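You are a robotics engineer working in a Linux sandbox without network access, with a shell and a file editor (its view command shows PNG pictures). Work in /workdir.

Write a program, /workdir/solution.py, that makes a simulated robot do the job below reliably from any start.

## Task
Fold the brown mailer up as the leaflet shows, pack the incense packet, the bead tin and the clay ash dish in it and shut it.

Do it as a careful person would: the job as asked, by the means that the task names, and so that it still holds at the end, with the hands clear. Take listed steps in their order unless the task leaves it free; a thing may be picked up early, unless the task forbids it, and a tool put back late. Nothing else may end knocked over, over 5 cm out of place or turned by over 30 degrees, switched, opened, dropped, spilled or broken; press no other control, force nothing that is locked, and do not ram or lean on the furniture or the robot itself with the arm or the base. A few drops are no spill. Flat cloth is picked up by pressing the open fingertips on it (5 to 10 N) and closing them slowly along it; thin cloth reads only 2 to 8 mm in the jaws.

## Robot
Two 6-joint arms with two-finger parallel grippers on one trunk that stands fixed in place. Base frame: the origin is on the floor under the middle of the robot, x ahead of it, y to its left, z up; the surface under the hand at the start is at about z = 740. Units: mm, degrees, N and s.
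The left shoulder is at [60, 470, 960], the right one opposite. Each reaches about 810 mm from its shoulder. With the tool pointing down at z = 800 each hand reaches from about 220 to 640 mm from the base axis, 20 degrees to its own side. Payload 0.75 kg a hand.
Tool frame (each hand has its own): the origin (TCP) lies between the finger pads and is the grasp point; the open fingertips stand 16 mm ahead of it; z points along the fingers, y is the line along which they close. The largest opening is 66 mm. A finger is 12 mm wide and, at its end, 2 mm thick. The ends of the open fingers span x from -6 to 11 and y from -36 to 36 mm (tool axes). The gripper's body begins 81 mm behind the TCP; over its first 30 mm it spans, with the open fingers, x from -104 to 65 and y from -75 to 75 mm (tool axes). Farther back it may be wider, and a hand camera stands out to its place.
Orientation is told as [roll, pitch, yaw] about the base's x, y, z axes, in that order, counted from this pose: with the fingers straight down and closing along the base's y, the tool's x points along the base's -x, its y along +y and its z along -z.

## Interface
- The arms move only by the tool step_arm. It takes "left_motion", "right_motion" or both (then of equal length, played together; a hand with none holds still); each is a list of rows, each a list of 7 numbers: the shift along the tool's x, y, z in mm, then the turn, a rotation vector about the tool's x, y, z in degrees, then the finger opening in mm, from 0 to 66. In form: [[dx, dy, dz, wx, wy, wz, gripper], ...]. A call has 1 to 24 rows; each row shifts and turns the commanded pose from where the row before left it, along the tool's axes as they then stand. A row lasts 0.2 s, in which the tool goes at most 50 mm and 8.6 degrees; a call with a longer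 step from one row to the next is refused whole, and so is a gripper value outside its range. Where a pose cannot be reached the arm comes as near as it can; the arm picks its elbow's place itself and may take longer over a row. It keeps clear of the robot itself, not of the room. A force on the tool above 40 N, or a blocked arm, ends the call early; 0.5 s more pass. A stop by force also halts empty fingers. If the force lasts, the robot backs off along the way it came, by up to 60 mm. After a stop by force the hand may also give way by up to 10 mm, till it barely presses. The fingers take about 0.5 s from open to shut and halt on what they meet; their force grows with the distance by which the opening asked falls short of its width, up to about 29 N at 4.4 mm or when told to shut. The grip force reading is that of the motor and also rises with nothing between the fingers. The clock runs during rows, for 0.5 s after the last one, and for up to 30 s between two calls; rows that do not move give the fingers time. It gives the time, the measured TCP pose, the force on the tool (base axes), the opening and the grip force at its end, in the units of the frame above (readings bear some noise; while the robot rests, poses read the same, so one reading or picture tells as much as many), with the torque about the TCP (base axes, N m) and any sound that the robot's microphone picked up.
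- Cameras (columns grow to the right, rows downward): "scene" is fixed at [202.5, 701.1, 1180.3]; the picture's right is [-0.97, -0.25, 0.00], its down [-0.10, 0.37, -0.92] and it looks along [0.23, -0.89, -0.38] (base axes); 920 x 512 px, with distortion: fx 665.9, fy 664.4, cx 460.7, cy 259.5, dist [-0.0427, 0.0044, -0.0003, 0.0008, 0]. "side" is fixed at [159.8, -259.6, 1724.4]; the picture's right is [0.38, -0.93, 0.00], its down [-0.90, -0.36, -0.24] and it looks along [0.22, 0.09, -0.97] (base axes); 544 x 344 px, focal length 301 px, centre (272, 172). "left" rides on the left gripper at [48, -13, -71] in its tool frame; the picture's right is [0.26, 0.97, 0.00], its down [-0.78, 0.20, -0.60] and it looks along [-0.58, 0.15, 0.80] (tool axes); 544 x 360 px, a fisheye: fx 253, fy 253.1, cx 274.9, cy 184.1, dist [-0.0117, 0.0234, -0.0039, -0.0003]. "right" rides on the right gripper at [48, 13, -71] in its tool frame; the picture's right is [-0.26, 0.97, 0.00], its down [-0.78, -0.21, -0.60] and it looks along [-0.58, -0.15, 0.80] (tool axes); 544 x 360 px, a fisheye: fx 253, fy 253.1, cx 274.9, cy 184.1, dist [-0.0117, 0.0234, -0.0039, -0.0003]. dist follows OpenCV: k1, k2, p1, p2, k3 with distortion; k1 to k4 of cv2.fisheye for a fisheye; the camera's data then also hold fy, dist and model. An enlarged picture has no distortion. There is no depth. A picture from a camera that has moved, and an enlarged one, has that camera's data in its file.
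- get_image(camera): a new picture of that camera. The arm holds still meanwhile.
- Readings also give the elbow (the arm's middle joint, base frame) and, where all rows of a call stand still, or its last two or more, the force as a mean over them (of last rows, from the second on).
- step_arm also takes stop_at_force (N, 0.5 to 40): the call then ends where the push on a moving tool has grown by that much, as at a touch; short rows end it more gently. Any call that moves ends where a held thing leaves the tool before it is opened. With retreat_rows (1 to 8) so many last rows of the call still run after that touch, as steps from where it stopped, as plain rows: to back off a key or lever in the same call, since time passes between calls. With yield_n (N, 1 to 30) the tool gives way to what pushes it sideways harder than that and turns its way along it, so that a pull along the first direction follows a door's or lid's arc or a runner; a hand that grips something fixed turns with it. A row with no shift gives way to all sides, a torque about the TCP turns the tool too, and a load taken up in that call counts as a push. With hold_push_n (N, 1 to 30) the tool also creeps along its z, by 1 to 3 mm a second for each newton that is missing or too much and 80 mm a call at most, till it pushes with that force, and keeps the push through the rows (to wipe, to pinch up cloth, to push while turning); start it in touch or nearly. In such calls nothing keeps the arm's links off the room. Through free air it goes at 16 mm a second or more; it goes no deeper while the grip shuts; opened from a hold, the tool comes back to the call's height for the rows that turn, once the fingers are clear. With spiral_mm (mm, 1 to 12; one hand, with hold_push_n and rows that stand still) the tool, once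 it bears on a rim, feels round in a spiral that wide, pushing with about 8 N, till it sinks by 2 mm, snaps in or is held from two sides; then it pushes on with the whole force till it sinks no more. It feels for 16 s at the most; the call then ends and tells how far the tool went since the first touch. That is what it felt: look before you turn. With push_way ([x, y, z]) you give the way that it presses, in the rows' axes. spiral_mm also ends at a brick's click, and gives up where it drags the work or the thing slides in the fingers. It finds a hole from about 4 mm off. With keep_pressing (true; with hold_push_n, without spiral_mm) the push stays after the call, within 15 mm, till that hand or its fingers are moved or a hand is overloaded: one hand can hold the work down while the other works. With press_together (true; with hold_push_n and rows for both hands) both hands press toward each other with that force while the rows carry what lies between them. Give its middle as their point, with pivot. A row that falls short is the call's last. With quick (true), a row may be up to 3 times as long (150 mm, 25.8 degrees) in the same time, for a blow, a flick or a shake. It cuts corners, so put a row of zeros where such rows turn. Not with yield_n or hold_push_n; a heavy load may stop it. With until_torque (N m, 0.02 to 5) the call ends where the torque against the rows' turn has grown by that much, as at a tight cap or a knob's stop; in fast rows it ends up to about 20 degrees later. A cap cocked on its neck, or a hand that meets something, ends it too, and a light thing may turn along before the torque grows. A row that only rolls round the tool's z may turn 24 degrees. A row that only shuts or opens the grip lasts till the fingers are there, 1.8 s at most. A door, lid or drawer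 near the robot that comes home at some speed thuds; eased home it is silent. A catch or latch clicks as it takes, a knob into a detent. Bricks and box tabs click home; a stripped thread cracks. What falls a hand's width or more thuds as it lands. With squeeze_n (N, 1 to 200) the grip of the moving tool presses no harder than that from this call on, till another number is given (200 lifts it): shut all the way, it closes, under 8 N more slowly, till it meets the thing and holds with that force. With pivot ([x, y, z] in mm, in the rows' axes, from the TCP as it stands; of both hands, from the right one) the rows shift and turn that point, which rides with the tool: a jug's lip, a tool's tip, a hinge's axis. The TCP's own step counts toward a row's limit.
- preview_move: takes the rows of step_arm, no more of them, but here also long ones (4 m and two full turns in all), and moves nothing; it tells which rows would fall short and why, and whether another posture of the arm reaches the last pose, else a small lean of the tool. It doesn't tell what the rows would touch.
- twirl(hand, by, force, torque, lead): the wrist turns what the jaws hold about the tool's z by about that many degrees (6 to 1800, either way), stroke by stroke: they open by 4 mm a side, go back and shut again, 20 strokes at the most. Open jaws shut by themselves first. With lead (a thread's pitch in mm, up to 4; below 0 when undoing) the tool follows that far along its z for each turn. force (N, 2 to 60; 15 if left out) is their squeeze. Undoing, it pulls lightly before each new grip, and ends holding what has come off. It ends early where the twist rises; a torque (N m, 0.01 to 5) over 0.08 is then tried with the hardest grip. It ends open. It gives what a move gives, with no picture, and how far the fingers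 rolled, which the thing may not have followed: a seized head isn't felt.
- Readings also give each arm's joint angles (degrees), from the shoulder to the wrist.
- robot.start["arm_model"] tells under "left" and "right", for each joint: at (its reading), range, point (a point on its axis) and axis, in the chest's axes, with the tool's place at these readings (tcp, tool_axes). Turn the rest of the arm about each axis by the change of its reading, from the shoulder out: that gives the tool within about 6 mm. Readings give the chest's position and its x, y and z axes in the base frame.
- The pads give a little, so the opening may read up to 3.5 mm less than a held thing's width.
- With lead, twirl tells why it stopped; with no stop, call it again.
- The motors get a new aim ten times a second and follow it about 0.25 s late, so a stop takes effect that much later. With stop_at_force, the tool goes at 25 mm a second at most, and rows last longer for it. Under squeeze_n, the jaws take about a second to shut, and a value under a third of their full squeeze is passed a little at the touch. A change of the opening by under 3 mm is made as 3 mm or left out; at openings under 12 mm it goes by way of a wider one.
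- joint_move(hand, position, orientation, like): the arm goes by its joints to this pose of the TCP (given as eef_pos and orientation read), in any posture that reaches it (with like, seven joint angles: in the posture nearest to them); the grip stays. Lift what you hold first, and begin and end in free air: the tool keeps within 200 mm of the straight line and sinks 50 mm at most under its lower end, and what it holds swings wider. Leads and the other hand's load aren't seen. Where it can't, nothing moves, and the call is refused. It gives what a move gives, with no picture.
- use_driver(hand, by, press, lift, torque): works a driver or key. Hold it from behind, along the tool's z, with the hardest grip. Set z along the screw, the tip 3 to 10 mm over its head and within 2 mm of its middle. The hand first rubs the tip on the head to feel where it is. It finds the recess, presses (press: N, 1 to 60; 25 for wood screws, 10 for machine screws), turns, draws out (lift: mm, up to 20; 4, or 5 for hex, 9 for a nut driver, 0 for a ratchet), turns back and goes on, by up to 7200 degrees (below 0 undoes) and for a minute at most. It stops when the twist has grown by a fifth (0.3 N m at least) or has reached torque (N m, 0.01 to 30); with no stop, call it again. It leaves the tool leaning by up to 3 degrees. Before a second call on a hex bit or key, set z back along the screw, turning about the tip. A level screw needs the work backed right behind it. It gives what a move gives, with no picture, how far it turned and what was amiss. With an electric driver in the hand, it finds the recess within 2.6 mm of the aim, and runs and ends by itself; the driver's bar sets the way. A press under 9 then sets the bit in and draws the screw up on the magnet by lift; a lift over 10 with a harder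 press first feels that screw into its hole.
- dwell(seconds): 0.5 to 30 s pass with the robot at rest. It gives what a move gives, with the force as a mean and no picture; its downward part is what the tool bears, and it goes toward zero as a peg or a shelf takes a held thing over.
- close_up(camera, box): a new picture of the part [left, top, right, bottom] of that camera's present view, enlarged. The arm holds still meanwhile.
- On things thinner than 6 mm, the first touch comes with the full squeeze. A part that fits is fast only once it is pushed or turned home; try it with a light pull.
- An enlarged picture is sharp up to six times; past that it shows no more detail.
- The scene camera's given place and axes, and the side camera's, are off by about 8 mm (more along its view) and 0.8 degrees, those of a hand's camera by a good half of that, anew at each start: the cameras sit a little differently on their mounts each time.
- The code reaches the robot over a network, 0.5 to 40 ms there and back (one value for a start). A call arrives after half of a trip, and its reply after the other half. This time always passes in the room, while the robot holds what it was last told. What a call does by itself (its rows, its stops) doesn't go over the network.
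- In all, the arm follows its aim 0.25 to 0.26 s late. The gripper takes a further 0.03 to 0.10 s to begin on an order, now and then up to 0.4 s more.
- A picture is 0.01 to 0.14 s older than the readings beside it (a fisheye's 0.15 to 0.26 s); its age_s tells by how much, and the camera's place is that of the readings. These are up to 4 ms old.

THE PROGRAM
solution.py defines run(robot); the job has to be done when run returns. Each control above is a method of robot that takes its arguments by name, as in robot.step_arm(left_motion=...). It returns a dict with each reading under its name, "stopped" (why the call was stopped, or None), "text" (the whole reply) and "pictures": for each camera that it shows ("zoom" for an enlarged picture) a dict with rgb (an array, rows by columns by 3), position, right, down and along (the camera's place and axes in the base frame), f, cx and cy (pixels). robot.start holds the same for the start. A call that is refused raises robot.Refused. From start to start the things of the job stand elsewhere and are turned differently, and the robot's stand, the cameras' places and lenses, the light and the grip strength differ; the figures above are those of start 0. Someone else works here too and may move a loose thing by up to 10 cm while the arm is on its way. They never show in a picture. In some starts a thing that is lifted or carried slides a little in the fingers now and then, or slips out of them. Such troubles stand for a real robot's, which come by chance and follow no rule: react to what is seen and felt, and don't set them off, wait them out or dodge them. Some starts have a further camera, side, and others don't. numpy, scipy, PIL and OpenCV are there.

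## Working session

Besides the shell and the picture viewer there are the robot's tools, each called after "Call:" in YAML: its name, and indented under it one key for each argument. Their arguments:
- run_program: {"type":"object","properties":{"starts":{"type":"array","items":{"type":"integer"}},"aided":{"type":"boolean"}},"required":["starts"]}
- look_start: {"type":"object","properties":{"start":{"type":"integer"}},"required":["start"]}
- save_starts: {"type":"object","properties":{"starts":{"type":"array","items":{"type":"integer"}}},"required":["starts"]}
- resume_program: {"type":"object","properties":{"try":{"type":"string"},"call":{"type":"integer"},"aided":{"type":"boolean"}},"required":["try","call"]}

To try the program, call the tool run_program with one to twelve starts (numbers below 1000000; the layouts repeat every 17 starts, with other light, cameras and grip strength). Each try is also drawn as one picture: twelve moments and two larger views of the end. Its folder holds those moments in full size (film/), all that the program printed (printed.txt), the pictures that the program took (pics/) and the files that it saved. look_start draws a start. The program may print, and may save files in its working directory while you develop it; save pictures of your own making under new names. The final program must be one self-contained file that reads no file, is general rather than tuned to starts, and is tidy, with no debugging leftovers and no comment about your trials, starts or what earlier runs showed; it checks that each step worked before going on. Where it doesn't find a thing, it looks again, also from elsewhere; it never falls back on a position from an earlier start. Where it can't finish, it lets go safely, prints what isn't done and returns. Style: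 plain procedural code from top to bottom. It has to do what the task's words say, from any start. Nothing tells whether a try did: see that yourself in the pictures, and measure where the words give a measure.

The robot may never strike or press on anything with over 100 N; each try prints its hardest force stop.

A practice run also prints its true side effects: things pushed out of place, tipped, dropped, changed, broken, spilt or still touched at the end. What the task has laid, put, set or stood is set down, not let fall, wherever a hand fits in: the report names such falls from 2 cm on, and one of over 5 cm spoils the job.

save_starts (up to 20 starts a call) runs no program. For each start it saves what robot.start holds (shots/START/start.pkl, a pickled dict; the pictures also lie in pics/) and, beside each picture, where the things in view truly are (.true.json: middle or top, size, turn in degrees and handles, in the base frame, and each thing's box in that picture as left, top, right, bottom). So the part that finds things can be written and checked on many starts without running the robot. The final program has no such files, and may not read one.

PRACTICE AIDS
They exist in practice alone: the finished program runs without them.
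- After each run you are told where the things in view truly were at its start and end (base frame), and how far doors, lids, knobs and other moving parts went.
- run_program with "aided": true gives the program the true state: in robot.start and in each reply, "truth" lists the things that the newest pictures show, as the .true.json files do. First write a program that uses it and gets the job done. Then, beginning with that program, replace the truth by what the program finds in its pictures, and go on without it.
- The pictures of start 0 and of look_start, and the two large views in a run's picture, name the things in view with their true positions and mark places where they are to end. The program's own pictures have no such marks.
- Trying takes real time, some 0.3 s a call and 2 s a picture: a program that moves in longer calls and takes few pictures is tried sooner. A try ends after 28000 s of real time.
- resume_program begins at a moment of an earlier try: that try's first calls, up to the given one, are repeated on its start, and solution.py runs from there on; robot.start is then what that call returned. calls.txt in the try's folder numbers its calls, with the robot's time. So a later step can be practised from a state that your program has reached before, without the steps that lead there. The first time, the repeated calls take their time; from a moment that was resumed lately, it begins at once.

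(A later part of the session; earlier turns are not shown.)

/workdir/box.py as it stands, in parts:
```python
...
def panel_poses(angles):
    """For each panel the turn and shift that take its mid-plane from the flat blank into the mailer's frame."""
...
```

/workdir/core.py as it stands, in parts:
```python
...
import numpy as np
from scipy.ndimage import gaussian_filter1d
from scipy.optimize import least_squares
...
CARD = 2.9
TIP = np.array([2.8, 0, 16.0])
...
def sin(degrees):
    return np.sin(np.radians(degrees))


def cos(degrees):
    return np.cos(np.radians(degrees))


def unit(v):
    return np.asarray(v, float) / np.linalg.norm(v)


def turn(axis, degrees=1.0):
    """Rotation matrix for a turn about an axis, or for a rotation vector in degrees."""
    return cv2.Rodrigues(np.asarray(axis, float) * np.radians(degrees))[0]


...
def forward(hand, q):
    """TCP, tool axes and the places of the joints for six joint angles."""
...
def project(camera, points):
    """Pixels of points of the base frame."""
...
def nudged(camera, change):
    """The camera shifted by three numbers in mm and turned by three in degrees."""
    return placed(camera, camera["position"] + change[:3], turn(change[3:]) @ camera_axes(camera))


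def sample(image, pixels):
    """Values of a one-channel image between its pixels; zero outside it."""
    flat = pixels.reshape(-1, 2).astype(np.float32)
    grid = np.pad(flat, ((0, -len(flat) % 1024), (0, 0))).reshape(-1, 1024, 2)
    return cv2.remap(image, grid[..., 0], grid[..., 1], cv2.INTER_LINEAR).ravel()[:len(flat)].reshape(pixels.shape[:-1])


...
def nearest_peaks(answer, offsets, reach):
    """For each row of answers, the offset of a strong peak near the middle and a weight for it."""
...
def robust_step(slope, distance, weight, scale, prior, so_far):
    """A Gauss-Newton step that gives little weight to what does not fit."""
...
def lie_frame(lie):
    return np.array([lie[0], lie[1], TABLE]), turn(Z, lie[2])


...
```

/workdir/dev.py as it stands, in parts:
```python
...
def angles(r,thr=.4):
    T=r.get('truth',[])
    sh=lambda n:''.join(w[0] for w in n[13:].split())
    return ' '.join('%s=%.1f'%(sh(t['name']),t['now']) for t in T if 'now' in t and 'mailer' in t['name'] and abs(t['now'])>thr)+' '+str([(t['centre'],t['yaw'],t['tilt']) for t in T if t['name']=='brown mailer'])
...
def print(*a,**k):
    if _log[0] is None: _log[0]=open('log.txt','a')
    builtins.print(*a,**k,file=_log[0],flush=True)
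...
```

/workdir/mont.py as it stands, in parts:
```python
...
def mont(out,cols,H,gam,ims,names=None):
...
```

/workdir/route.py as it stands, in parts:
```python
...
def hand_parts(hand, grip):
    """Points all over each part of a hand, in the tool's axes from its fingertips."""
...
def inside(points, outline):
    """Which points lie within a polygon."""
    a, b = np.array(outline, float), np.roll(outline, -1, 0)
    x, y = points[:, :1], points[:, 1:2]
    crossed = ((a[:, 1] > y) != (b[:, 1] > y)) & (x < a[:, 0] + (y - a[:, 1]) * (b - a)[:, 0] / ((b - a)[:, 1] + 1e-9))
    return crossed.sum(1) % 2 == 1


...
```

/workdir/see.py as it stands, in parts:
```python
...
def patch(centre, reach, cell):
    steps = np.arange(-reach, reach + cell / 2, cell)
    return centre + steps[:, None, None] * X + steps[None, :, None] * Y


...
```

```bash
cd /workdir; cat dev.py solution.py mock.py v.sh
```

```text
from core import *
import core, pickle, os, glob, time
np.set_printoptions(precision=1,suppress=True,linewidth=220)
class Rob:
    def __init__(s,r,n=0): s.r=r;s.n=n;s.start=r.start;s.Refused=r.Refused;s.last=r.start;s.sounds=[]
    def __getattr__(s,k):
        f=getattr(s.r,k)
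        def g(**kw):
            o=f(**kw);s.n+=1;s.last=o
            for l in o['text'].split('\n'):
                if 'sound' in l.lower() or 'click' in l or 'thud' in l or 'crack' in l: print('   [%d]'%s.n,l[:200])
            if k=='step_arm' and ('short' in o['text'] or 'reach' in o['text']): print('   [%d] SHORT'%s.n,[l[:200] for l in o['text'].split('\n') if 'short' in l or 'reach' in l])
            if o.get('stopped'): print('   [%d] STOP'%s.n,o['stopped'][:110])
            return o
        return g
def mark(job,name):
    r=job.robot;job.robot=None;v=job.views;pb=job.__dict__.pop('probe',None)
    job.views=[SimpleNamespace(**{k:x for k,x in vars(w).items() if k!='camera'}) for w in v]
    pickle.dump((r.n,job),open('mark_%s.pkl'%name,'wb'));job.robot=r;job.views=v;job.probe=pb
    print('== mark',name,'call',r.n,'t',job.reply['time'])
def resume(robot,run,name):
    n,job=pickle.load(open(glob.glob('/workdir/runs/%s*/mark_%s.pkl'%(run,name))[0],'rb'))
    for a in job.arm.values():
        if not hasattr(a,'bias'): a.bias=a.trim[0]*.3;a.drift=np.zeros(6);a.push=NO_PUSH
    job.__dict__.setdefault('clicks',0);job.__dict__.setdefault('carrying',False);job.__dict__.setdefault('angles',{});job.robot=Rob(robot,n);job.probe=lambda *a:None;return job
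def truth_lie(r):
    m=[t for t in r['truth'] if t['name']=='brown mailer'][0]
    return np.array([*m['centre'][:2],m['yaw']],float)
def W(job,p): return job.origin+job.frame@np.array(p,float)
def show(job,h,tag=''):
    p,R=tip_pose(job,h);a,A=aim_pose(job,h);r=job.reply
    print(tag,h[0],'aim',job.frame.T@(a-job.origin),'at',job.frame.T@(p-job.origin),'rot %.1f'%np.linalg.norm(turn_vector(A.T@R)),'F',job.frame.T@r[h+'_wrist_force'],'g',r[h+'_opening'],r[h+'_grip_force'])
def angles(r,thr=.4):
    T=r.get('truth',[])
    sh=lambda n:''.join(w[0] for w in n[13:].split())
    return ' '.join('%s=%.1f'%(sh(t['name']),t['now']) for t in T if 'now' in t and 'mailer' in t['name'] and abs(t['now'])>thr)+' '+str([(t['centre'],t['yaw'],t['tilt']) for t in T if t['name']=='brown mailer'])
def peek(job,P,rad,name,cam='scene'):
    pic=job.robot.start['pictures'].get(cam) if not hasattr(job,'fixed') else job.fixed[cam]
    P=W(job,P);c=project(pic,P);s=pic['f']*rad/((P-pic['position'])@pic['along']);H,Wd=pic['rgb'].shape[:2]
    box=[max(0,c[0]-s*Wd/H),max(0,c[1]-s),min(Wd,c[0]+s*Wd/H),min(H,c[1]+s)]
    r=job.robot.close_up(camera=cam,box=[int(b) for b in box])
    cv2.imwrite(name+'.png',r['pictures']['zoom']['rgb'][:,:,::-1]);print('  ',name,angles(r));return r
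import builtins
_log=[None]
def print(*a,**k):
    if _log[0] is None: _log[0]=open('log.txt','a')
    builtins.print(*a,**k,file=_log[0],flush=True)
def MR(job,z,y): return job.frame@axes(np.array(z,float),np.array(y,float))
def go(job,h,way,step=25.,rest=0,pr=True,**k):
    path=line_path(job,h,[(W(job,p),R,g,*[job.frame@np.array(f,float) for f in F]) for p,R,g,*F in way],step)
    st=play(job,{h:path+path[-1:]*rest},**k)
    if pr: show(job,h)
    return st
def hpic(job,h,name):
    r=job.robot.get_image(camera=h);cv2.imwrite(name+'.png',r['pictures'][h]['rgb'][:,:,::-1]);print('  ',name,angles(r));return r
def arr(job,h,way,step=25.,pr=True):
    arrive(job,h,line_path(job,h,[(W(job,p),R,g) for p,R,g in way],step))
    if pr: print('  arrive',h,job.frame.T@(tip_pose(job,h)[0]-W(job,way[-1][0])))
_play=core.play
def play(job,paths,**k):
    st=_play(job,paths,**k)
    pickle.dump({h:(inverse(h,*job.arm[h].sent),read_joints(job,h),job.reply[h+'_wrist_force'],job.reply[h+'_wrist_torque'],job.arm[h].way.copy()) for h in SIDE},open('trace.pkl','ab'))
    return st
core.play=play
def truth_ang(job):
    return angles(job.robot.get_image(camera='scene'))
def preview(job,h,stations):
    p0,R0=job.arm[h].sent;rows=[]
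    for tip,R,g in stations:
        p=tip-R@TIP
        rows.append([*map(float,R0.T@(p-p0)),*map(float,turn_vector(R0.T@R)),float(g)]);p0,R0=p,R
    return job.robot.preview_move(**{h+'_motion':rows})
import work
work.play=play
from work import *
def truth_show(job,tag=''):
    r=job.robot.get_image(camera='scene');print('  T',tag,angles(r));return r
def hzoom(job,h,P,rad,name):
    v=hand_view(job,h);c=project(v.camera,W(job,P));s=253*rad/np.linalg.norm(W(job,P)-v.camera['position'])
    r=job.robot.close_up(camera=h,box=[int(max(0,c[0]-s*1.5)),int(max(0,c[1]-s)),int(min(544,c[0]+s*1.5)),int(min(360,c[1]+s))])
    cv2.imwrite(name+'.png',r['pictures']['zoom']['rgb'][:,:,::-1])
def state(job,tag='',cams=('scene','side'),thr=2.5):
    T={}
    for c in cams:
        try: r=job.robot.get_image(camera=c)
        except job.robot.Refused: continue
        for t in r['truth']: T[t['name']]=t
    print('  S',tag,angles({'truth':list(T.values())},thr));return T
def true_lie(job,T=None):
    T=T or state(job,'lie');m=T['brown mailer'];job.lies.append(np.array([*m['centre'][:2],m['yaw']],float)+job.__dict__.get('off',np.array([-.5,-1.9,-.5])))
    job.origin,job.frame=lie_frame(job.lies[-1])
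def ang(job,tag,h,keys,cam='side'):
    r=job.robot.get_image(camera=cam);sh=lambda n:''.join(w[0] for w in n[13:].split())
    d={sh(t['name']):t['now'] for t in r['truth'] if 'now' in t and 'mailer' in t['name']}
    p,R=tip_pose(job,h);q=job.reply
    print(tag,' '.join('%s=%.0f'%(k,d[k]) for k in keys.split() if k in d),'| at',job.frame.T@(p-job.origin),'F',job.frame.T@q[h+'_wrist_force'],'g',q[h+'_opening'],q[h+'_grip_force']);return d
def tab(job,t,h='left',cam='scene'):
    r=job.robot.get_image(camera=cam);sh=lambda n:''.join(w[0] for w in n[13:].split())
    d={sh(t['name']):t['now'] for t in r['truth'] if 'now' in t and 'mailer' in t['name']};c=h[0]
    o,t_,i=[d.get(c+k,np.nan) for k in('ow','wt','iw')];x=93.2+63*cos(o)+7*cos(o+t_)+64*cos(o+t_+i);z=1.45+63*sin(o)+7*sin(o+t_)+64*sin(o+t_+i)
    q=job.reply;print(t,o,t_,i,'tab %.2f %.2f'%(x,z),'at',job.frame.T@(tip_pose(job,h)[0]-job.origin),'F',job.frame.T@q[h+'_wrist_force'],'g',q[h+'_opening'],q[h+'_grip_force'],[l for l in q['text'].split('\n') if not l.startswith(('left','right','chest','time'))] or '')
def short_name(n): return ''.join(w[0] for w in n[13:].split())
def full(job,tag='',spots=((0,-54,40),(0,54,40)),cams=('scene',),thr=2.5,rad=40):
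    T={}
    for c in cams:
        if c not in job.fixed: continue
        for t in job.robot.get_image(camera=c)['truth']: T[t['name']]=t
    for P in spots:
        pic=job.fixed['scene'];P=W(job,P);c=project(pic,P);s=pic['f']*rad/((P-pic['position'])@pic['along'])
        for t in job.robot.close_up(camera='scene',box=[int(c[0]-s*1.8),int(c[1]-s),int(c[0]+s*1.8),int(c[1]+s)])['truth']: T[t['name']]=t
    print('  S',tag,angles({'truth':list(T.values())},thr));return T
def fixed(job,n): job.fixed=pickle.load(open('/workdir/shots/%d/start.pkl'%n,'rb'))['pictures']
import pack,steps,route as route_module
route_module=__import__('sys').modules['route']
pack.play=steps.play=route_module.play=play
from steps import *
def true_thing(job,name,T=None):
    T=T or state(job,'things');t=T[name]
    return SimpleNamespace(name=name,place=np.array([*t['centre'][:2],TABLE],float),yaw=t['yaw'],width=44 if 'packet' in name else 50)
def things(job,T):
    for n in ('incense packet','bead tin','clay ash dish'):
        if n in T: print('    ',n,job.frame.T@(np.array(T[n]['centre'])-job.origin),'yaw',(T[n]['yaw']-job.lies[-1][2])%180,'tilt',T[n]['tilt'])

LONG={'front':'front wall','back':'back wall','lid':'lid','flap':'tuck flap'}
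for h in SIDE: LONG.update({h+' outer':h+' outer wall',h+' top':h+' wall top',h+' inner':h+' inner wall',h+' wing':h+' lid wing',h+' front ear':h+' front ear',h+' back ear':h+' back ear'})
def gather(job,T,zooms=((0,-54,40),(0,54,40),(0,54,170))):
    pic=job.fixed['scene']
    for P in zooms:
        P=W(job,P);c=project(pic,P);s=pic['f']*40/((P-pic['position'])@pic['along'])
        try:
            for t in job.robot.close_up(camera='scene',box=[int(c[0]-s*1.8),int(c[1]-s),int(c[0]+s*1.8),int(c[1]+s)])['truth']: T[t['name']]=t
        except job.robot.Refused: pass
def true_angles(T): return {k:T['brown mailer '+v]['now'] for k,v in LONG.items() if 'brown mailer '+v in T}
def brief(a): return ' '.join('%s=%.0f'%(k if ' ' not in k else ''.join(w[0] for w in k.split()),v) for k,v in a.items() if abs(v)>2.5)
EYES=[((90,-130,280),(0,10,40)),((210,-55,240),(0,0,40))]
def collect(job,tag,*hands):
    T={};cams=[]
    def note(kind,h,c):
        cams.append((kind,h,c,{k:(true_joints(job,k),job.reply[k+'_opening']) for k in SIDE}))
        for t in job.robot.last['truth']: T[t['name']]=t
    if len(hands)>1: park(job,*hands)
    for h in SIDE:
        if h not in hands: note('hold',h,hand_view(job,h).camera)
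    for h in hands:
        for k,(e,t) in enumerate(EYES):
            m=np.array([SIDE[h],1,1]);note('view%d'%k,h,view_from(job,h,W(job,m*e),W(job,m*t)).camera)
        if len(hands)>1: park(job,h)
    pic=job.fixed['scene'];P=W(job,(0,20,70));c=project(pic,P);s=pic['f']*170/((P-pic['position'])@pic['along'])
    box=[int(max(0,c[0]-s*1.5)),int(max(0,c[1]-s)),int(min(920,c[0]+s*1.5)),int(min(512,c[1]+s))]
    note('scene',None,job.robot.close_up(camera='scene',box=box)['pictures']['zoom'])
    gather(job,T,((0,-54,40),(0,54,170)))
    m=T['brown mailer'];true=np.array([*m['centre'][:2],m['yaw']],float);A=true_angles(T)
    pickle.dump(dict(tag=tag,cams=cams,prior=job.lies[-1],prior_angles=dict(job.angles),true=true+job.off,angles=A,tilt=m['tilt'],T=T),open('look_%03d_%s.pkl'%(job.robot.n,tag),'wb'))
    print('[%d t%.0f]'%(job.robot.n,job.reply['time']),tag,'moved',true+job.off-job.lies[-1],'tilt',m['tilt'],brief(A))
    job.lies[-1]=true+job.off;job.origin,job.frame=lie_frame(job.lies[-1])
    if tag in('packet','tin','dish','shut'): things(job,T)
    job.T=T
    if m['tilt']>15: raise Failed('tilted')
def set_off(job):
    T={};job.off=np.zeros(3)
    for t in job.robot.get_image(camera='scene')['truth']: T[t['name']]=t
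    m=T['brown mailer'];job.off=job.lies[-1]-[*m['centre'][:2],m['yaw']];print('lie',job.lies[-1],'off',job.off,'yaw0',job.lies[0])
def quiet_probe(job):
    def pr(t):
        if isinstance(t,tuple):
            if t[0]=='seen':
                th=t[1];T={x['name']:x for x in job.robot.last['truth']}
                print('   seen',th.name,th.place[:2],'%.2f'%th.score,*(['err',th.place[:2]-T[th.name]['centre'][:2],'%.0f'%((th.yaw-T[th.name]['yaw']+90)%180-90)] if th.name in T else []))
            elif t[0]=='things': print('   ',[(k,v.place[:2],round(float(v.score),2)) for k,v in t[1].items()])
            else: print('   ',*t)
    job.probe=pr
import sys; sys.path.insert(0,'/workdir')
from dev import *
def run(robot):
    robot=Rob(robot);job=new_job(robot);job.fixed=robot.start['pictures'];quiet_probe(job);steps.look=collect
    get_bearings(job);set_off(job);mark(job,'cal')
    lay_out(job);set_off(job);mark(job,'drag')
    for f in (raise_walls,fold_ears,roll_sides,pack_things,fold_wings,shut):
        f(job);mark(job,f.__name__)
import sys,inspect,core,work,pack,steps
from steps import *
np.set_printoptions(precision=0,suppress=True,linewidth=220)
LOG=[]
def reply(job):
    r={'text':'','stopped':None}
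    for h,a in job.arm.items():
        p,R,_=forward(h,a.aim);r[h+'_eef_pos']=p;r[h+'_orientation']=Rotation.from_matrix(R@np.diag([-1.,1,-1])).as_euler('xyz',degrees=True)
        r[h+'_opening']=a.grip if a.grip>0 else 2.5;r[h+'_grip_force']=8;r[h+'_joint angles']=np.insert(a.aim,2,0)
    return r
def play(job,paths,**k):
    fr=inspect.stack(0)[1:];st=[f.function for f in fr if f.function[0]!='<' and f.function!='run'][::-1]
    for h,path in paths.items():
        if st[-1] in('travel','park'):
            o=job.arm[OTHER[h]];T=cKDTree(np.r_[mailer_points(job),hand_points(OTHER[h],[o.aim],o.grip)[0]])
            c=[T.query(P)[0].min() for P in hand_points(h,[job.arm[h].aim]+[r[0] for r in path],max(path[-1][1],job.arm[h].grip))]
            if min(c)<20 or len(path)>32: print('  ','/'.join(st),h,'rows',len(path),'room %.0f  ends %.0f %.0f'%(min(c),c[0],c[-1]))
        for q,g,push in path:
            a=job.arm[h];a.aim,a.grip,a.push=q,g,push;LOG.append(('/'.join(st[:3]),h,q,g))
    job.reply=reply(job);job.clicks+=1
    for h in SIDE:
        if 'pry' in st: job.reply[h+'_opening']=58
        if 'pick' in st: job.reply[h+'_opening']=[f.frame.f_locals['thing'].width for f in fr if f.function=='pick'][0]-1.5
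for m in('core','work','pack','steps','route'): sys.modules[m].play=play
def new(lie,things):
    LOG.clear()
    job=SimpleNamespace(arm={h:SimpleNamespace(fit=np.zeros(14),grip=66.,push=NO_PUSH,bias=np.zeros(6),drift=np.zeros(6),aim=tip_joints(h,np.array([300,-330.*SIDE[h],980]),leaning(h,0,0,0))) for h in SIDE},
        clicks=0,probe=lambda *a:None,robot=SimpleNamespace(dwell=lambda **k:None),lies=[np.array(lie,float)],angles={},carrying=False,table_views=[None],
        things={n:SimpleNamespace(name=n,place=np.array([*t[:2],TABLE]),yaw=t[2],width=SIZES[n][1],score=1) for n,t in zip(SIZES,things)})
    job.reply=reply(job);job.origin,job.frame=lie_frame(lie)
    for m in('pack','route'): sys.modules[m].hand_view=lambda *a:SimpleNamespace(camera=None)
    pack.spot_thing=lambda c,n,p:job.things[n]
    pack.colours=lambda c:{'brown':None};pack.from_above=lambda c,b,P:np.ones(len(P))
    def look(job,tag,*hands):
        if len(hands)>1: park(job,*hands)
        for h in hands:
            for e,t in [((90,-130,280),(0,10,40)),((210,-55,240),(0,0,40))]:
                m=np.array([SIDE[h],1,1]);view_from(job,h,job.origin+job.frame@(m*e),job.origin+job.frame@(m*t))
            if len(hands)>1: park(job,h)
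    steps.look=look
    return job
LAY={0:((348,-112,-73),(291,-353,-23),(506,200),(519,-359),-505),1:((376,-113,-66),(413,-413,-134),(515,221),(558,-275),-505),2:((361,95,-79),(426,-223,-178),(434,375),(540,-129),-355),
3:((313,-116,-90),(515,-301,11),(448,181),(577,-416),-505),4:((373,-67,-77),(321,-357,145),(567,291),(567,-237),-405),5:((373,-81,-129),(365,-324,22),(345,230),(496,-353),-455),
6:((374,-122,-125),(333,-414,148),(441,177),(485,-408),-505),7:((368,-8,-124),(346,-419,144),(280,260),(388,-319),-505),8:((361,-25,-110),(405,-299,-31),(547,171),(541,-300),-455),
9:((321,-183,-74),(480,-411,-39),(422,132),(571,-312),-555),10:((380,-95,-115),(451,-367,167),(572,183),(429,-290),-455),11:((357,-81,-72),(496,-391,-144),(443,259),(268,-304),-505),
12:((357,-145,-97),(308,-463,-121),(405,168),(497,-410),-555),13:((334,12,-72),(500,-375,-170),(446,296),(586,-210),-455),14:((366,60,-110),(389,-274,97),(435,346),(466,-223),-355),
15:((342,-92,-92),(436,-360,11),(267,169),(425,-445),-555),16:((379,-41,-128),(375,-304,80),(403,263),(266,-305),-455)}
def layout(n):
    m,p,t,d,k=LAY[n];return new(m,[p,(*t,0),(*d,0)]),k
def kit_room(k):
    worst=(999,)
    for st,h,q,g in LOG:
        if h=='right':
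            P=hand_points(h,[q],g)[0]
            for lo,hi in(((330,k-85,0),(570,k+25,772)),((348,k-11,0),(552,k+11,806)),((360,k-73,0),(555,k-43,872))):
                d=np.linalg.norm(np.maximum(np.maximum(lo-P,P-hi),0),axis=1).min();worst=min(worst,(round(d),st))
    return worst
if __name__=='__main__':
    job,k=layout(int(sys.argv[1]));job.lies=[np.array([360,30,-90.])];job.origin,job.frame=lie_frame(job.lies[0])
    for f in (raise_walls,fold_ears,roll_sides,pack_things,fold_wings,shut): f(job)
#!/bin/bash
# v.sh cols height : log and montage of the newest run's a*.png
cd /workdir; d=$(ls -d runs/* | tail -1); [ -n "$3" ] && d=$(ls -d runs/$3*| tail -1)
cat $d/log.txt; tail -5 $d/printed.txt
f=$(ls -v $d/a*.png 2>/dev/null); [ -n "$f" ] && python3 mont.py a.png ${1:-3} ${2:-280} 0.8 $f
exit 0
```

```bash
cd /workdir; ls runs/071_start5/ | head -60; cat runs/071_start0/log.txt | cut -c1-260 | tail -32; cat mont.py
```

```text
calls.txt
film
film.png
log.txt
look_162_loose.pkl
look_192_lifted.pkl
look_213_walls.pkl
look_242_lears.pkl
look_255_swap.pkl
look_285_ears.pkl
look_301_floor.pkl
look_326_squared.pkl
look_343_leftraised.pkl
look_367_lseated.pkl
look_385_rightraised.pkl
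look_414_box.pkl
look_452_packet.pkl
look_486_tin.pkl
look_520_dish.pkl
look_536_leftheld.pkl
look_563_leftwing.pkl
look_578_rightheld.pkl
look_605_rightwing.pkl
look_621_top.pkl
look_640_flap.pkl
look_692_shut.pkl
mark_cal.pkl
mark_drag.pkl
mark_fold_ears.pkl
mark_fold_wings.pkl
mark_pack_things.pkl
mark_raise_walls.pkl
mark_roll_sides.pkl
mark_shut.pkl
pics
printed.txt
solution.py
trace.pkl
    survey 8
    survey 8
lie [ 347.7 -114.7  -73. ] off [-0.3 -2.7 -0. ] yaw0 [ 347.7 -114.7  -73. ]
== mark cal call 36 t 55.2
    [('bead tin', array([509., 190.]), 0.7), ('incense packet', array([ 289., -356.]), 0.74), ('clay ash dish', array([ 516., -364.]), 0.77)]
   seen incense packet [ 287. -354.] 0.85 err [-4. -1.] 0
   seen bead tin [507. 196.] 0.92 err [ 1. -4.] 76
lie [353.8  14.8 -87.9] off [ 0.8 -3.2  0.1] yaw0 [ 347.5 -114.9  -73. ]
== mark drag call 101 t 135.2
[164 t241] loose moved [0. 1. 0.] tilt 0 front=22 back=35 li=14 ri=15
[193 t302] lifted moved [ 4.  0. -1.] tilt 0 front=86 back=52 li=14 lfe=-8 ri=15 rfe=-8
[214 t342] walls moved [-31.   6.  10.] tilt 0 front=86 back=54 li=14 lfe=-8 ri=14 rfe=-8
== mark raise_walls call 214 t 342.0
   [215] SHORT ["left hand out of reach, approached as far as the arm can: row 11 (row 11: the arm would meet the robot's body; short by 9.0 mm and 3.0 degrees)"]
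   [216] SHORT ["left hand out of reach, approached as far as the arm can: row 1 (row 1: the arm would meet the robot's body; short by 30.0 mm and 5.0 degrees)"]
   [217] SHORT ["left hand out of reach, approached as far as the arm can: row 1 (row 1: the arm would meet the robot's body; short by 31.0 mm and 8.0 degrees)"]
   [218] SHORT ["left hand out of reach, approached as far as the arm can: row 1 (row 1: the arm would meet the robot's body; short by 32.0 mm and 8.0 degrees)"]
   [219] SHORT ["left hand out of reach, approached as far as the arm can: row 1 (row 1: the arm would meet the robot's body; short by 32.0 mm and 8.0 degrees)"]
   [220] SHORT ["left hand out of reach, approached as far as the arm can: row 1 (row 1: the arm would meet the robot's body; short by 43.0 mm and 5.0 degrees)"]
   [221] SHORT ["left hand out of reach, approached as far as the arm can: row 1 (row 1: the arm would meet the robot's body; short by 43.0 mm and 9.0 degrees)"]
   [222] SHORT ["left hand out of reach, approached as far as the arm can: row 1 (row 1: the arm would meet the robot's body; short by 48.0 mm and 7.0 degrees)"]
   [224] SHORT ["left hand out of reach, approached as far as the arm can: row 1 (row 1: the arm would meet the robot's body; short by 26.0 mm and 4.0 degrees)"]
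   [225] SHORT ["left hand out of reach, approached as far as the arm can: row 2 (row 2: the arm would meet the robot's body; short by 42.0 mm and 7.0 degrees)"]
[245 t397] lears moved [ 8. -1. -2.] tilt 0 front=86 back=54 li=14 lbe=15 ri=14 rfe=-8
   [249] STOP stopped in row 7 (left hand): the force on the tool passed its limit at 43 N (the readings are from after the 
#!/usr/bin/env python3
"""mont.py out cols height gamma files... : tile pictures"""
import sys,cv2,numpy as np,os
def mont(out,cols,H,gam,ims,names=None):
    T=[]
    for k,im in enumerate(ims):
        if isinstance(im,str):
            n=os.path.basename(im)[:-4]; im=cv2.imread(im)
        else: n=names[k] if names else ''
        im=np.clip((im/255.)**gam*255,0,255).astype(np.uint8)
        im=cv2.resize(im,(int(im.shape[1]*H/im.shape[0]),H),interpolation=cv2.INTER_AREA if H<im.shape[0] else cv2.INTER_CUBIC)
        cv2.putText(im,n,(4,14),0,.5,(0,255,255),1); T.append(im)
    rows=[np.hstack(T[i:i+cols]) for i in range(0,len(T),cols)]
    W=max(r.shape[1] for r in rows)
    cv2.imwrite(out,np.vstack([np.pad(r,((0,0),(0,W-r.shape[1]),(0,0))) for r in rows]))
if __name__=='__main__': mont(sys.argv[1],int(sys.argv[2]),int(sys.argv[3]),float(sys.argv[4]),sys.argv[5:])
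```

```bash
cd /workdir; cat > t3.py <<'EOF'
import sys,pickle,glob
from steps import *
from mont import mont
def draw(cam,lie,angles,gam=.8):
    im=cam['rgb'][:,:,::-1].copy();o,F=lie_frame(lie)
    for n,(R,p) in panel_poses(angles).items():
        O=np.array(PANELS[n][3]);
        for a,b in zip(O,np.roll(O,-1,0)):
            P=np.linspace(np.r_[a,0],np.r_[b,0],int(np.linalg.norm(a-b)/5)+2)@R.T+p
            for u in project(cam,P@F.T+o):
                if abs(u).max()<2000: cv2.circle(im,(int(u[0]),int(u[1])),0,(0,255,0),-1)
    return im
if __name__=='__main__':
    ims=[];names=[]
    for t in sys.argv[2:]:
        d=pickle.load(open(glob.glob('runs/071_start%s/look_*_%s.pkl'%(sys.argv[1],t))[0],'rb'))
        for kind,h,c,q in d['cams'][:4]:
            ims.append(c['rgb'][:,:,::-1].copy());names.append(t+kind+str(h))
    mont('a.png',4,300,.8,ims,names)
EOF
python3 t3.py 0 lifted walls; cp a.png b.png; python3 t3.py 5 ears squared lseated
```

```text
(no output)
```

View /workdir/b.png

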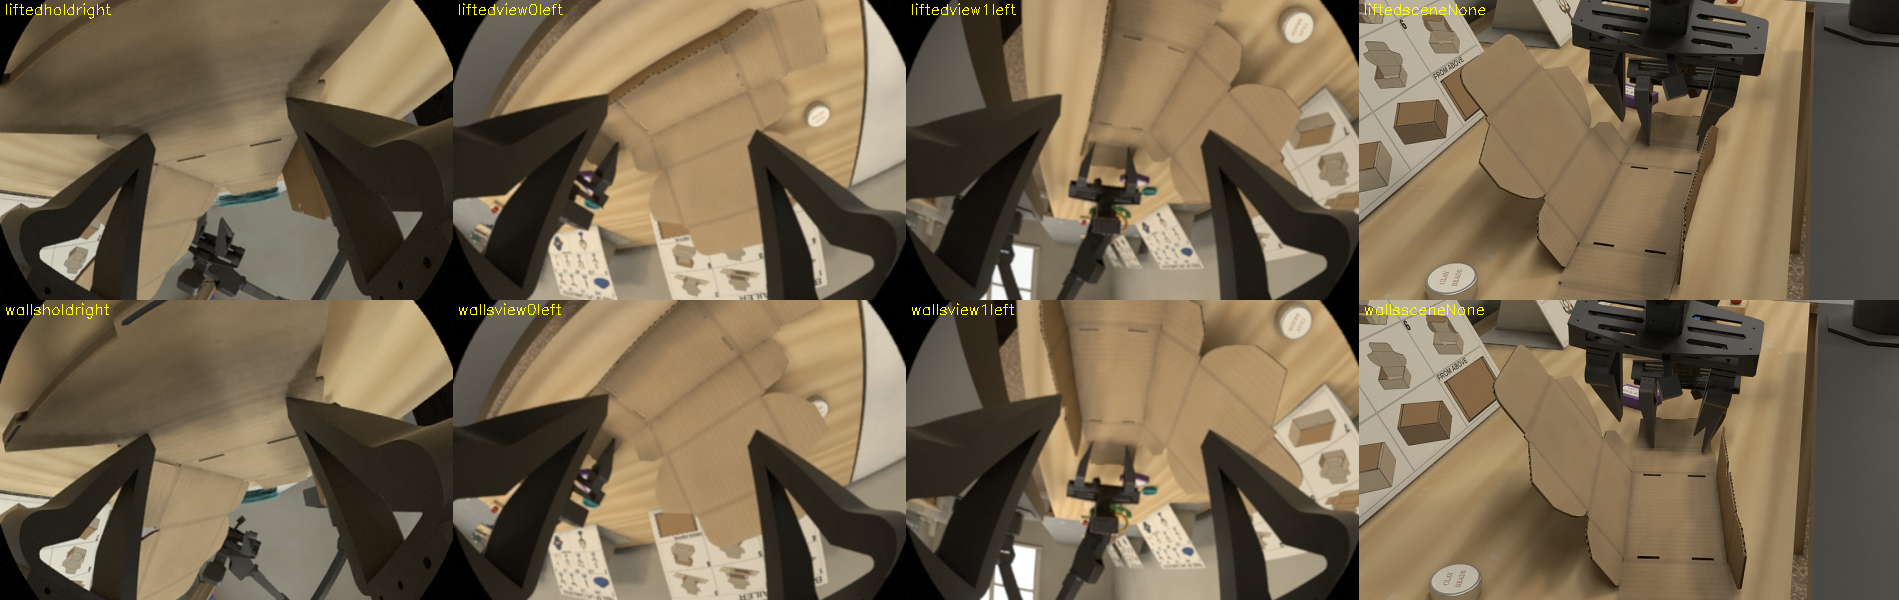

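View /workdir/a.png

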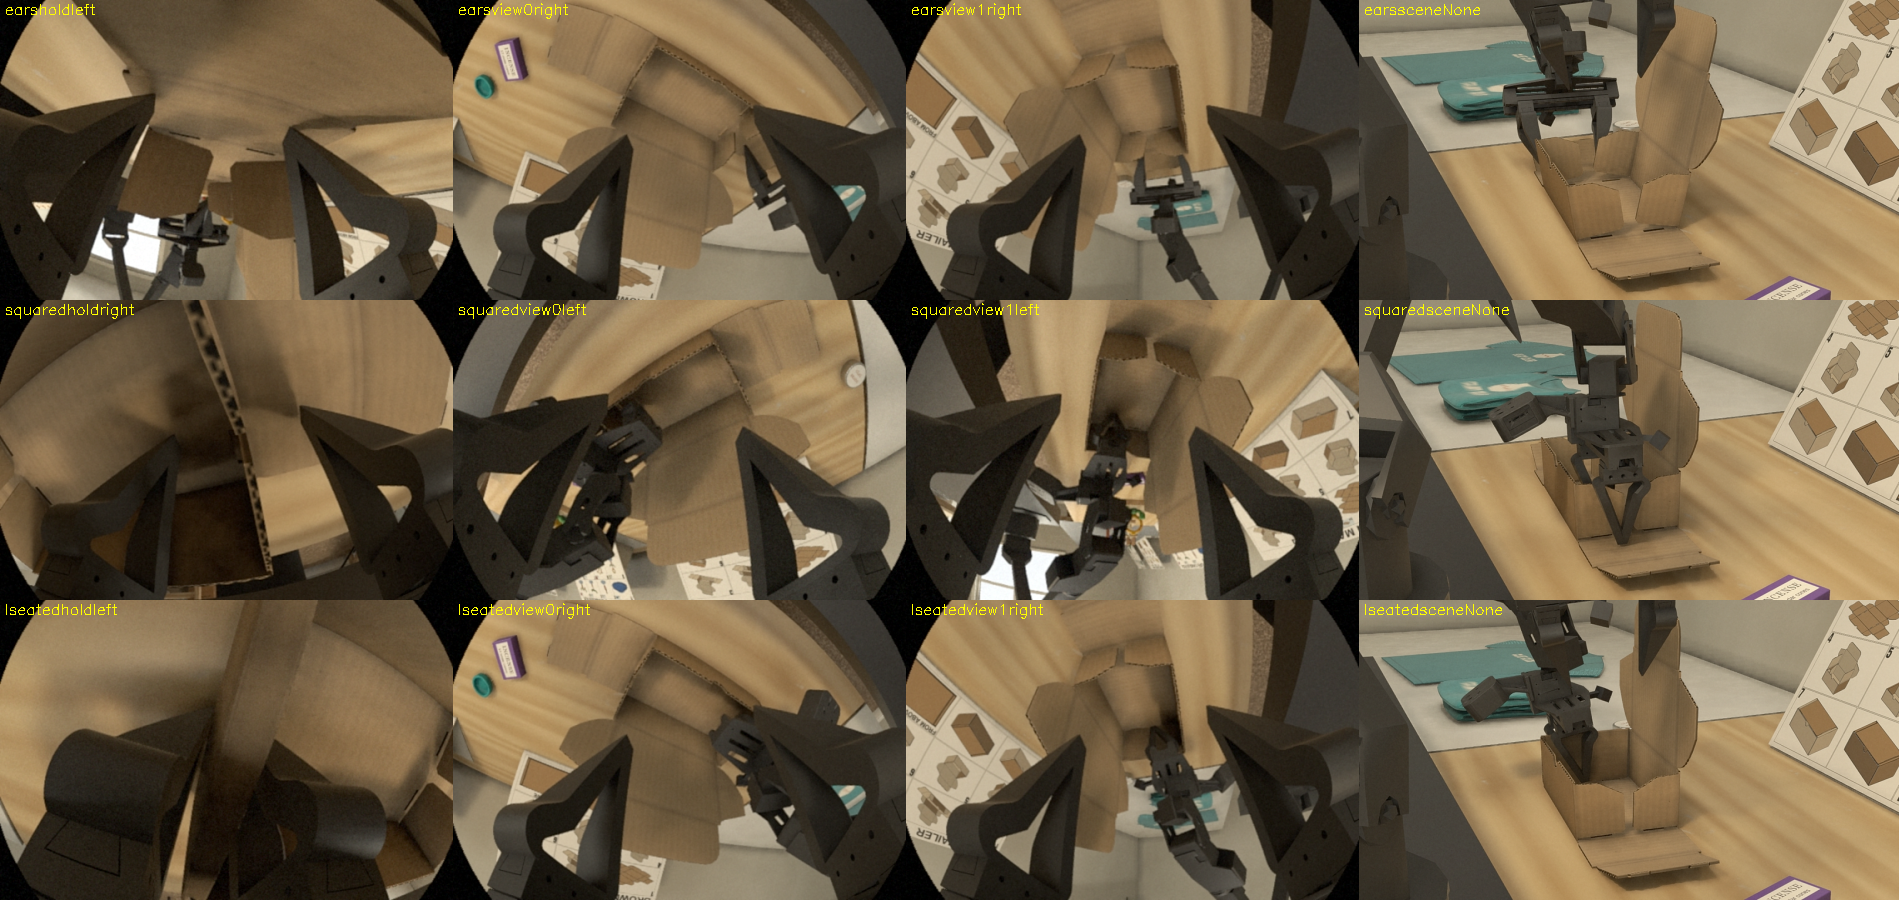

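```bash
cd /workdir; cat > fit.py <<'EOF'
from route import *

# ---------------------------------------------------------------- the half-folded mailer in pictures

HINGES = list(PANELS)[1:]
FLAT = patch(np.zeros(3), 290, 1.0)
OWNER = sum((k + 1) * inside(FLAT.reshape(-1, 3), panel[3]) for k, panel in enumerate(PANELS.values())).reshape(581, 581)


def edge_marks():
    """Points along the edges of both faces of each panel: the panel's number, the place, the way along, a crease flag."""
    marks = []
    for number, (name, (parent, point, out, outline)) in enumerate(PANELS.items()):
        children = [k + 1 for k, panel in enumerate(PANELS.values()) if panel[0] == name]
        for a, b in zip(np.array(outline, float), np.roll(outline, -1, 0)):
            count, (dx, dy) = int(round(np.linalg.norm(b - a) / 6)), unit(b - a)
            for share in (np.arange(count) + 0.5) / max(count, 1):
                x, y = a + (b - a) * share
                if parent and abs(np.subtract((x, y), point) @ out) < 0.1:
                    marks += [[number, x + out[0] * off, y + out[1] * off, side * CARD / 2, dx, dy, 0, 1]
                              for side, off in ((1, CARD / 2), (-1, -CARD / 4))]
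                elif OWNER[round(x + 2 * dy) + 290, round(y - 2 * dx) + 290] not in children:
                    marks += [[number, x, y, side * CARD / 2, dx, dy, 0, 0] for side in (1, -1)]
    marks += [[0, s * x, t * y, CARD / 2, 0, 1, 0, 0] for s in (1, -1) for t in (1, -1) for x in (85, 88.2)
              for y in (22, 28, 34)]
    marks = np.array(marks)
    return marks[:, 0].astype(int), marks[:, 1:4], marks[:, 4:7], marks[:, 7] > 0


MARK_PANEL, MARK_PLACE, MARK_WAY, MARK_CREASE = edge_marks()


def posed(state):
    """The panels' axes and places, and the marks with their ways, for a state: the lie, then the hinges' angles."""
    origin, frame = lie_frame(state[:3])
    poses = panel_poses(dict(zip(HINGES, state[3:]))).values()
    R, p = np.array([frame @ R for R, _ in poses]), np.array([origin + frame @ p for _, p in poses])
    return (R, p, np.einsum("nij,nj->ni", R[MARK_PANEL], MARK_PLACE) + p[MARK_PANEL],
            np.einsum("nij,nj->ni", R[MARK_PANEL], MARK_WAY))


def hidden(points, eye, R, p):
    """Which points lie behind a panel, as seen from an eye."""
    near, far = (points - p[:, None]) @ R, (eye - p[:, None]) @ R
    panel, mark = np.nonzero(near[..., 2] * far[..., 2] < 0)
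    near, far = near[panel, mark], far[panel, 0]
    hit = near[:, :2] + (far - near)[:, :2] * (near[:, 2] / (near[:, 2] - far[:, 2]))[:, None]
    cell = np.clip(np.rint(hit).astype(int) + 290, 0, 580)
    return np.bincount(mark[OWNER[cell[:, 0], cell[:, 1]] == panel + 1], minlength=len(points)) > 0


def unobstructed(camera, hands):
    """Where a picture shows neither a hand nor a forearm, given each hand's joints and opening."""
    free = np.ones(camera["rgb"].shape[:2], np.uint8)
    if camera.get("model") == "fisheye":
        rows, columns = np.indices(free.shape)
        free[np.hypot(columns - camera["cx"], rows - camera["cy"]) > 268] = 0
    for hand, (q, grip) in hands.items():
        p, R, (_, elbow, wrist, *_) = forward(hand, q)
        parts = [(part + TIP) @ R.T + p for part in hand_parts(hand, grip)]
        parts.append((np.linspace(elbow, wrist, 8)[:, None] + 40 * np.r_[np.eye(3), -np.eye(3)]).reshape(-1, 3))
        for part in parts:
            part = part[(part - camera["position"]) @ camera["along"] > 15]
            if len(part) > 2:
                cv2.fillConvexPoly(free, cv2.convexHull(np.clip(project(camera, part), -3000, 3000).astype(np.int32)), 0)
    return cv2.erode(free, np.ones((13, 13), np.uint8), borderValue=0).astype(np.float32)


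def edge_maps(camera):
    """How strong an edge runs through each pixel, for eight ways of its normal, stacked one under the other."""
    red, green, blue = np.log(camera["rgb"].astype(np.float32) + 8).transpose(2, 0, 1)
    channels = ((green, 1.1, 0.022), (2.5 * green - blue - 1.5 * red, 1.7, 0.011))
    v, u = np.mgrid[-9:10, -9:10]
    maps = []
    for angle in np.arange(8) * 22.5:
        across, along, square = u * cos(angle) + v * sin(angle), v * cos(angle) - u * sin(angle), 0
        for image, width, scale in channels:
            kernel = across * np.exp(-0.5 * ((across / width) ** 2 + (along / 3.5) ** 2))
            square = square + cv2.filter2D(image, -1, kernel / np.sum(kernel * across) / scale) ** 2
        maps.append(np.sqrt(square))
    return np.array(maps)


def new_sight(camera, hands, change, information):
    """A picture made ready for matching, with what is known of the error in its camera's place."""
    maps = edge_maps(camera)
    strong = np.clip((maps - 0.6 * np.roll(maps, 4, 0)) / (0.6 + np.array([cv2.GaussianBlur(m, (0, 0), 7) for m in maps])), 0, 1.5)
    wide = [cv2.GaussianBlur(cv2.dilate(m, np.ones((5, 5), np.uint8)), (0, 0), 1.5) for m in strong]
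    return SimpleNamespace(camera=camera, free=unobstructed(camera, hands), expected=change, change=change,
                           information=information, maps=np.vstack(maps), strong=np.vstack(strong), wide=np.vstack(wide))


def marks_in(sight, state, pose):
    """The marks that a picture can show: their numbers, pixels, normals, and the top row of their edge maps."""
    (R, p, points, ways), camera = pose, nudged(sight.camera, sight.change)
    at = project(camera, points)
    index = np.flatnonzero((sample(sight.free, at) > 0.99) & (~MARK_CREASE | (np.r_[0, state[3:]][MARK_PANEL] > 35)))
    index = index[~hidden(points[index], camera["position"], R, p)]
    along = project(camera, points[index] + ways[index]) - at[index]
    length = np.linalg.norm(along, axis=1)
    across = np.c_[-along[:, 1], along[:, 0]] / length[:, None]
    layer = np.rint(np.degrees(np.arctan2(across[:, 1], across[:, 0])) / 22.5) % 8
    return index, at[index], across, np.c_[0 * layer, layer * len(sight.free)], np.minimum(length, 1)


def support(sights, state):
    """For each panel, by how much more than by chance the pictures show edges where a state has them."""
    pose, total = posed(state), 0
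    for sight in sights:
        index, at, _, layer, weight = marks_in(sight, state, pose)
        total = total + np.bincount(MARK_PANEL[index], weight * (sample(sight.wide, at + layer) - CHANCE), len(PANELS))
    return total

CHANCE = 0.65


def search_lie(sights, state, reach):
    """The state with the lie that fits the pictures best, within some reach of its own."""
    pose, steps = posed(state), np.arange(-reach, reach + 1, 4.0)
    lies = np.stack(np.meshgrid(steps, steps, steps[np.abs(steps) <= reach / 3 + 4] / 2), -1).reshape(-1, 3)
    lies = lies - lies[np.argmin(np.abs(lies).sum(1))]
    score = -0.0005 * np.sum((lies * [1, 1, 2]) ** 2, 1) ** 0.5
    for sight in sights:
        index, _, _, layer, weight = marks_in(sight, state, pose)
        index, layer, weight = index[::3], layer[::3], weight[::3]
        arms = pose[2][index] - [*state[:2], 0]
        for yaw in np.unique(lies[:, 2]):
            these = lies[:, 2] == yaw
            points = arms @ turn(Z, yaw).T + np.c_[state[:2] + lies[these, :2], np.zeros(these.sum())][:, None]
            at = project(nudged(sight.camera, sight.change), points)
            score[these] += (sample(sight.free, at) * (sample(sight.wide, at + layer) - CHANCE)) @ weight
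    return state + np.r_[lies[score.argmax()], np.zeros(len(HINGES))]


def search_hinge(sights, state, name, low, high):
    """The state with the angle of one hinge that fits the pictures best."""
    k = 3 + HINGES.index(name)
    tried = [np.where(np.arange(len(state)) == k, angle, state) for angle in np.r_[state[k], np.arange(low, high, 3.0)]]
    return max(tried, key=lambda other: support(sights, other).sum() - 0.02 * abs(other[k] - state[k]))


def refine(sights, state, doubt, reaches=(5, 4, 3, 2.5, 2)):
    """Move a state and the cameras till the marks lie on edges; gives the state and the information on them all."""
    count, first, offsets = len(state), state, np.arange(-8, 8.1, 0.5)
    prior = block_diag(np.diag(1 / doubt ** 2), *[sight.information for sight in sights])
    for reach in reaches:
        pose, rows = posed(state), []
        motion = np.stack([posed(state + 0.01 * e)[2] - pose[2] for e in np.eye(count)], -1) * 100
        for k, sight in enumerate(sights):
            index, at, across, layer, weight = marks_in(sight, state, pose)
            camera, points = nudged(sight.camera, sight.change), pose[2][index]
            grid = (at + layer)[:, None] + offsets[:, None] * across[:, None]
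            distance, strength = nearest_peaks(sample(sight.strong, grid) * (np.abs(offsets) <= reach + 1), offsets, reach)
            gain = np.stack([np.sum((project(camera, points + 0.1 * e) - at) * across, 1) * 10 for e in np.eye(3)], 1)
            slope = np.zeros((len(index), len(prior)))
            slope[:, :count] = np.einsum("ni,nij->nj", gain, motion[index])
            slope[:, count + 6 * k:count + 6 * k + 6] = np.c_[-gain, np.radians(np.cross(gain, points - camera["position"]))]
            rows.append((slope, distance, 0.15 * weight * strength))
        so_far = np.concatenate([state - first] + [sight.change - sight.expected for sight in sights])
        step, information, _ = robust_step(*map(np.concatenate, zip(*rows)), max(1.5, reach / 2), prior, so_far)
        state = state + step[:count]
        for sight, change in zip(sights, step[count:].reshape(-1, 6)):
            sight.change = sight.change + change
    return state, information
EOF
sed -i 's/^from scipy.ndimage import gaussian_filter1d/from scipy.linalg import block_diag\nfrom scipy.ndimage import gaussian_filter1d/' core.py
cat > t3.py <<'EOF'
import sys,pickle,glob,time
from fit import *
from mont import mont
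np.set_printoptions(precision=1,suppress=True,linewidth=220)
HAND=np.diag(1/np.array([1,1,1,.35,.35,.35])**2);SC=np.diag(1/np.array([8,8,8,.8,.8,.8])**2)
def draw(s,state):
    im=s.camera['rgb'][:,:,::-1].copy();im[s.free<1]//=2
    k=2 if im.shape[1]<600 else 1
    im=cv2.resize(im,None,fx=k,fy=k,interpolation=cv2.INTER_CUBIC)
    index,at,ac,layer,w=marks_in(s,state,posed(state));v=sample(s.strong,at+layer)
    for u,x in zip((at+.5)*k-.5,v): cv2.circle(im,(int(u[0]*16),int(u[1]*16)),14,(0,255,0) if x>.5 else (0,0,255),-1,cv2.LINE_AA,4)
    return im
def load(n,t):
    d=pickle.load(open(glob.glob('runs/071_start%s/look_*_%s.pkl'%(n,t))[0],'rb'))
    d['state']=np.r_[d['true'],[d['angles'].get(h,d['prior_angles'].get(h,0)) for h in HINGES]];return d
def sights_of(d,kinds=('view0','view1','scene')):
    return [new_sight(c,q,np.zeros(6),SC if kind=='scene' else HAND) for kind,h,c,q in d['cams'] if kind in kinds]
if __name__=='__main__':
    ims=[]
    for t in sys.argv[2:]:
        d=load(sys.argv[1],t);t0=time.time();S=sights_of(d)[-3:];t1=time.time()
        st,I=refine(S,d['state'],np.r_[.1,.1,.1,np.ones(16)*.3],(8,8,6,5,4,3,2));print(t1-t0,time.time()-t1,[s.change for s in S],len(MARK_PANEL))
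        ims+=[draw(s,st) for s in S]
    mont('a.png',3,430,.8,ims,['']*99)
EOF
python3 t3.py 5 walls ears box
```

```text
0.5589854717254639 0.09047651290893555 [array([ 0.2, -0.6, -0.6, -0.1,  0.1, -0.2]), array([-0.2, -0.5,  0. , -0. , -0. , -0.1]), array([ 0.5,  7.1,  3. , -0.6, -0. , -0.6])] 1310
0.5877723693847656 0.09477376937866211 [array([-0. , -0.6,  0. , -0.3, -0.1, -0.1]), array([-0.1, -0.3, -0.3, -0.2, -0. ,  0. ]), array([ 6.5, 12.5, -1.8, -0.5, -0.1, -0.4])] 1310
0.7958660125732422 0.0989224910736084 [array([-0.2, -0. , -0.2, -0.1,  0.1, -0.2]), array([-0.5, -0. , -0.1, -0.1,  0.1,  0. ]), array([-1. , 13. ,  1. , -0.5, -0. , -0.8])] 1310
```

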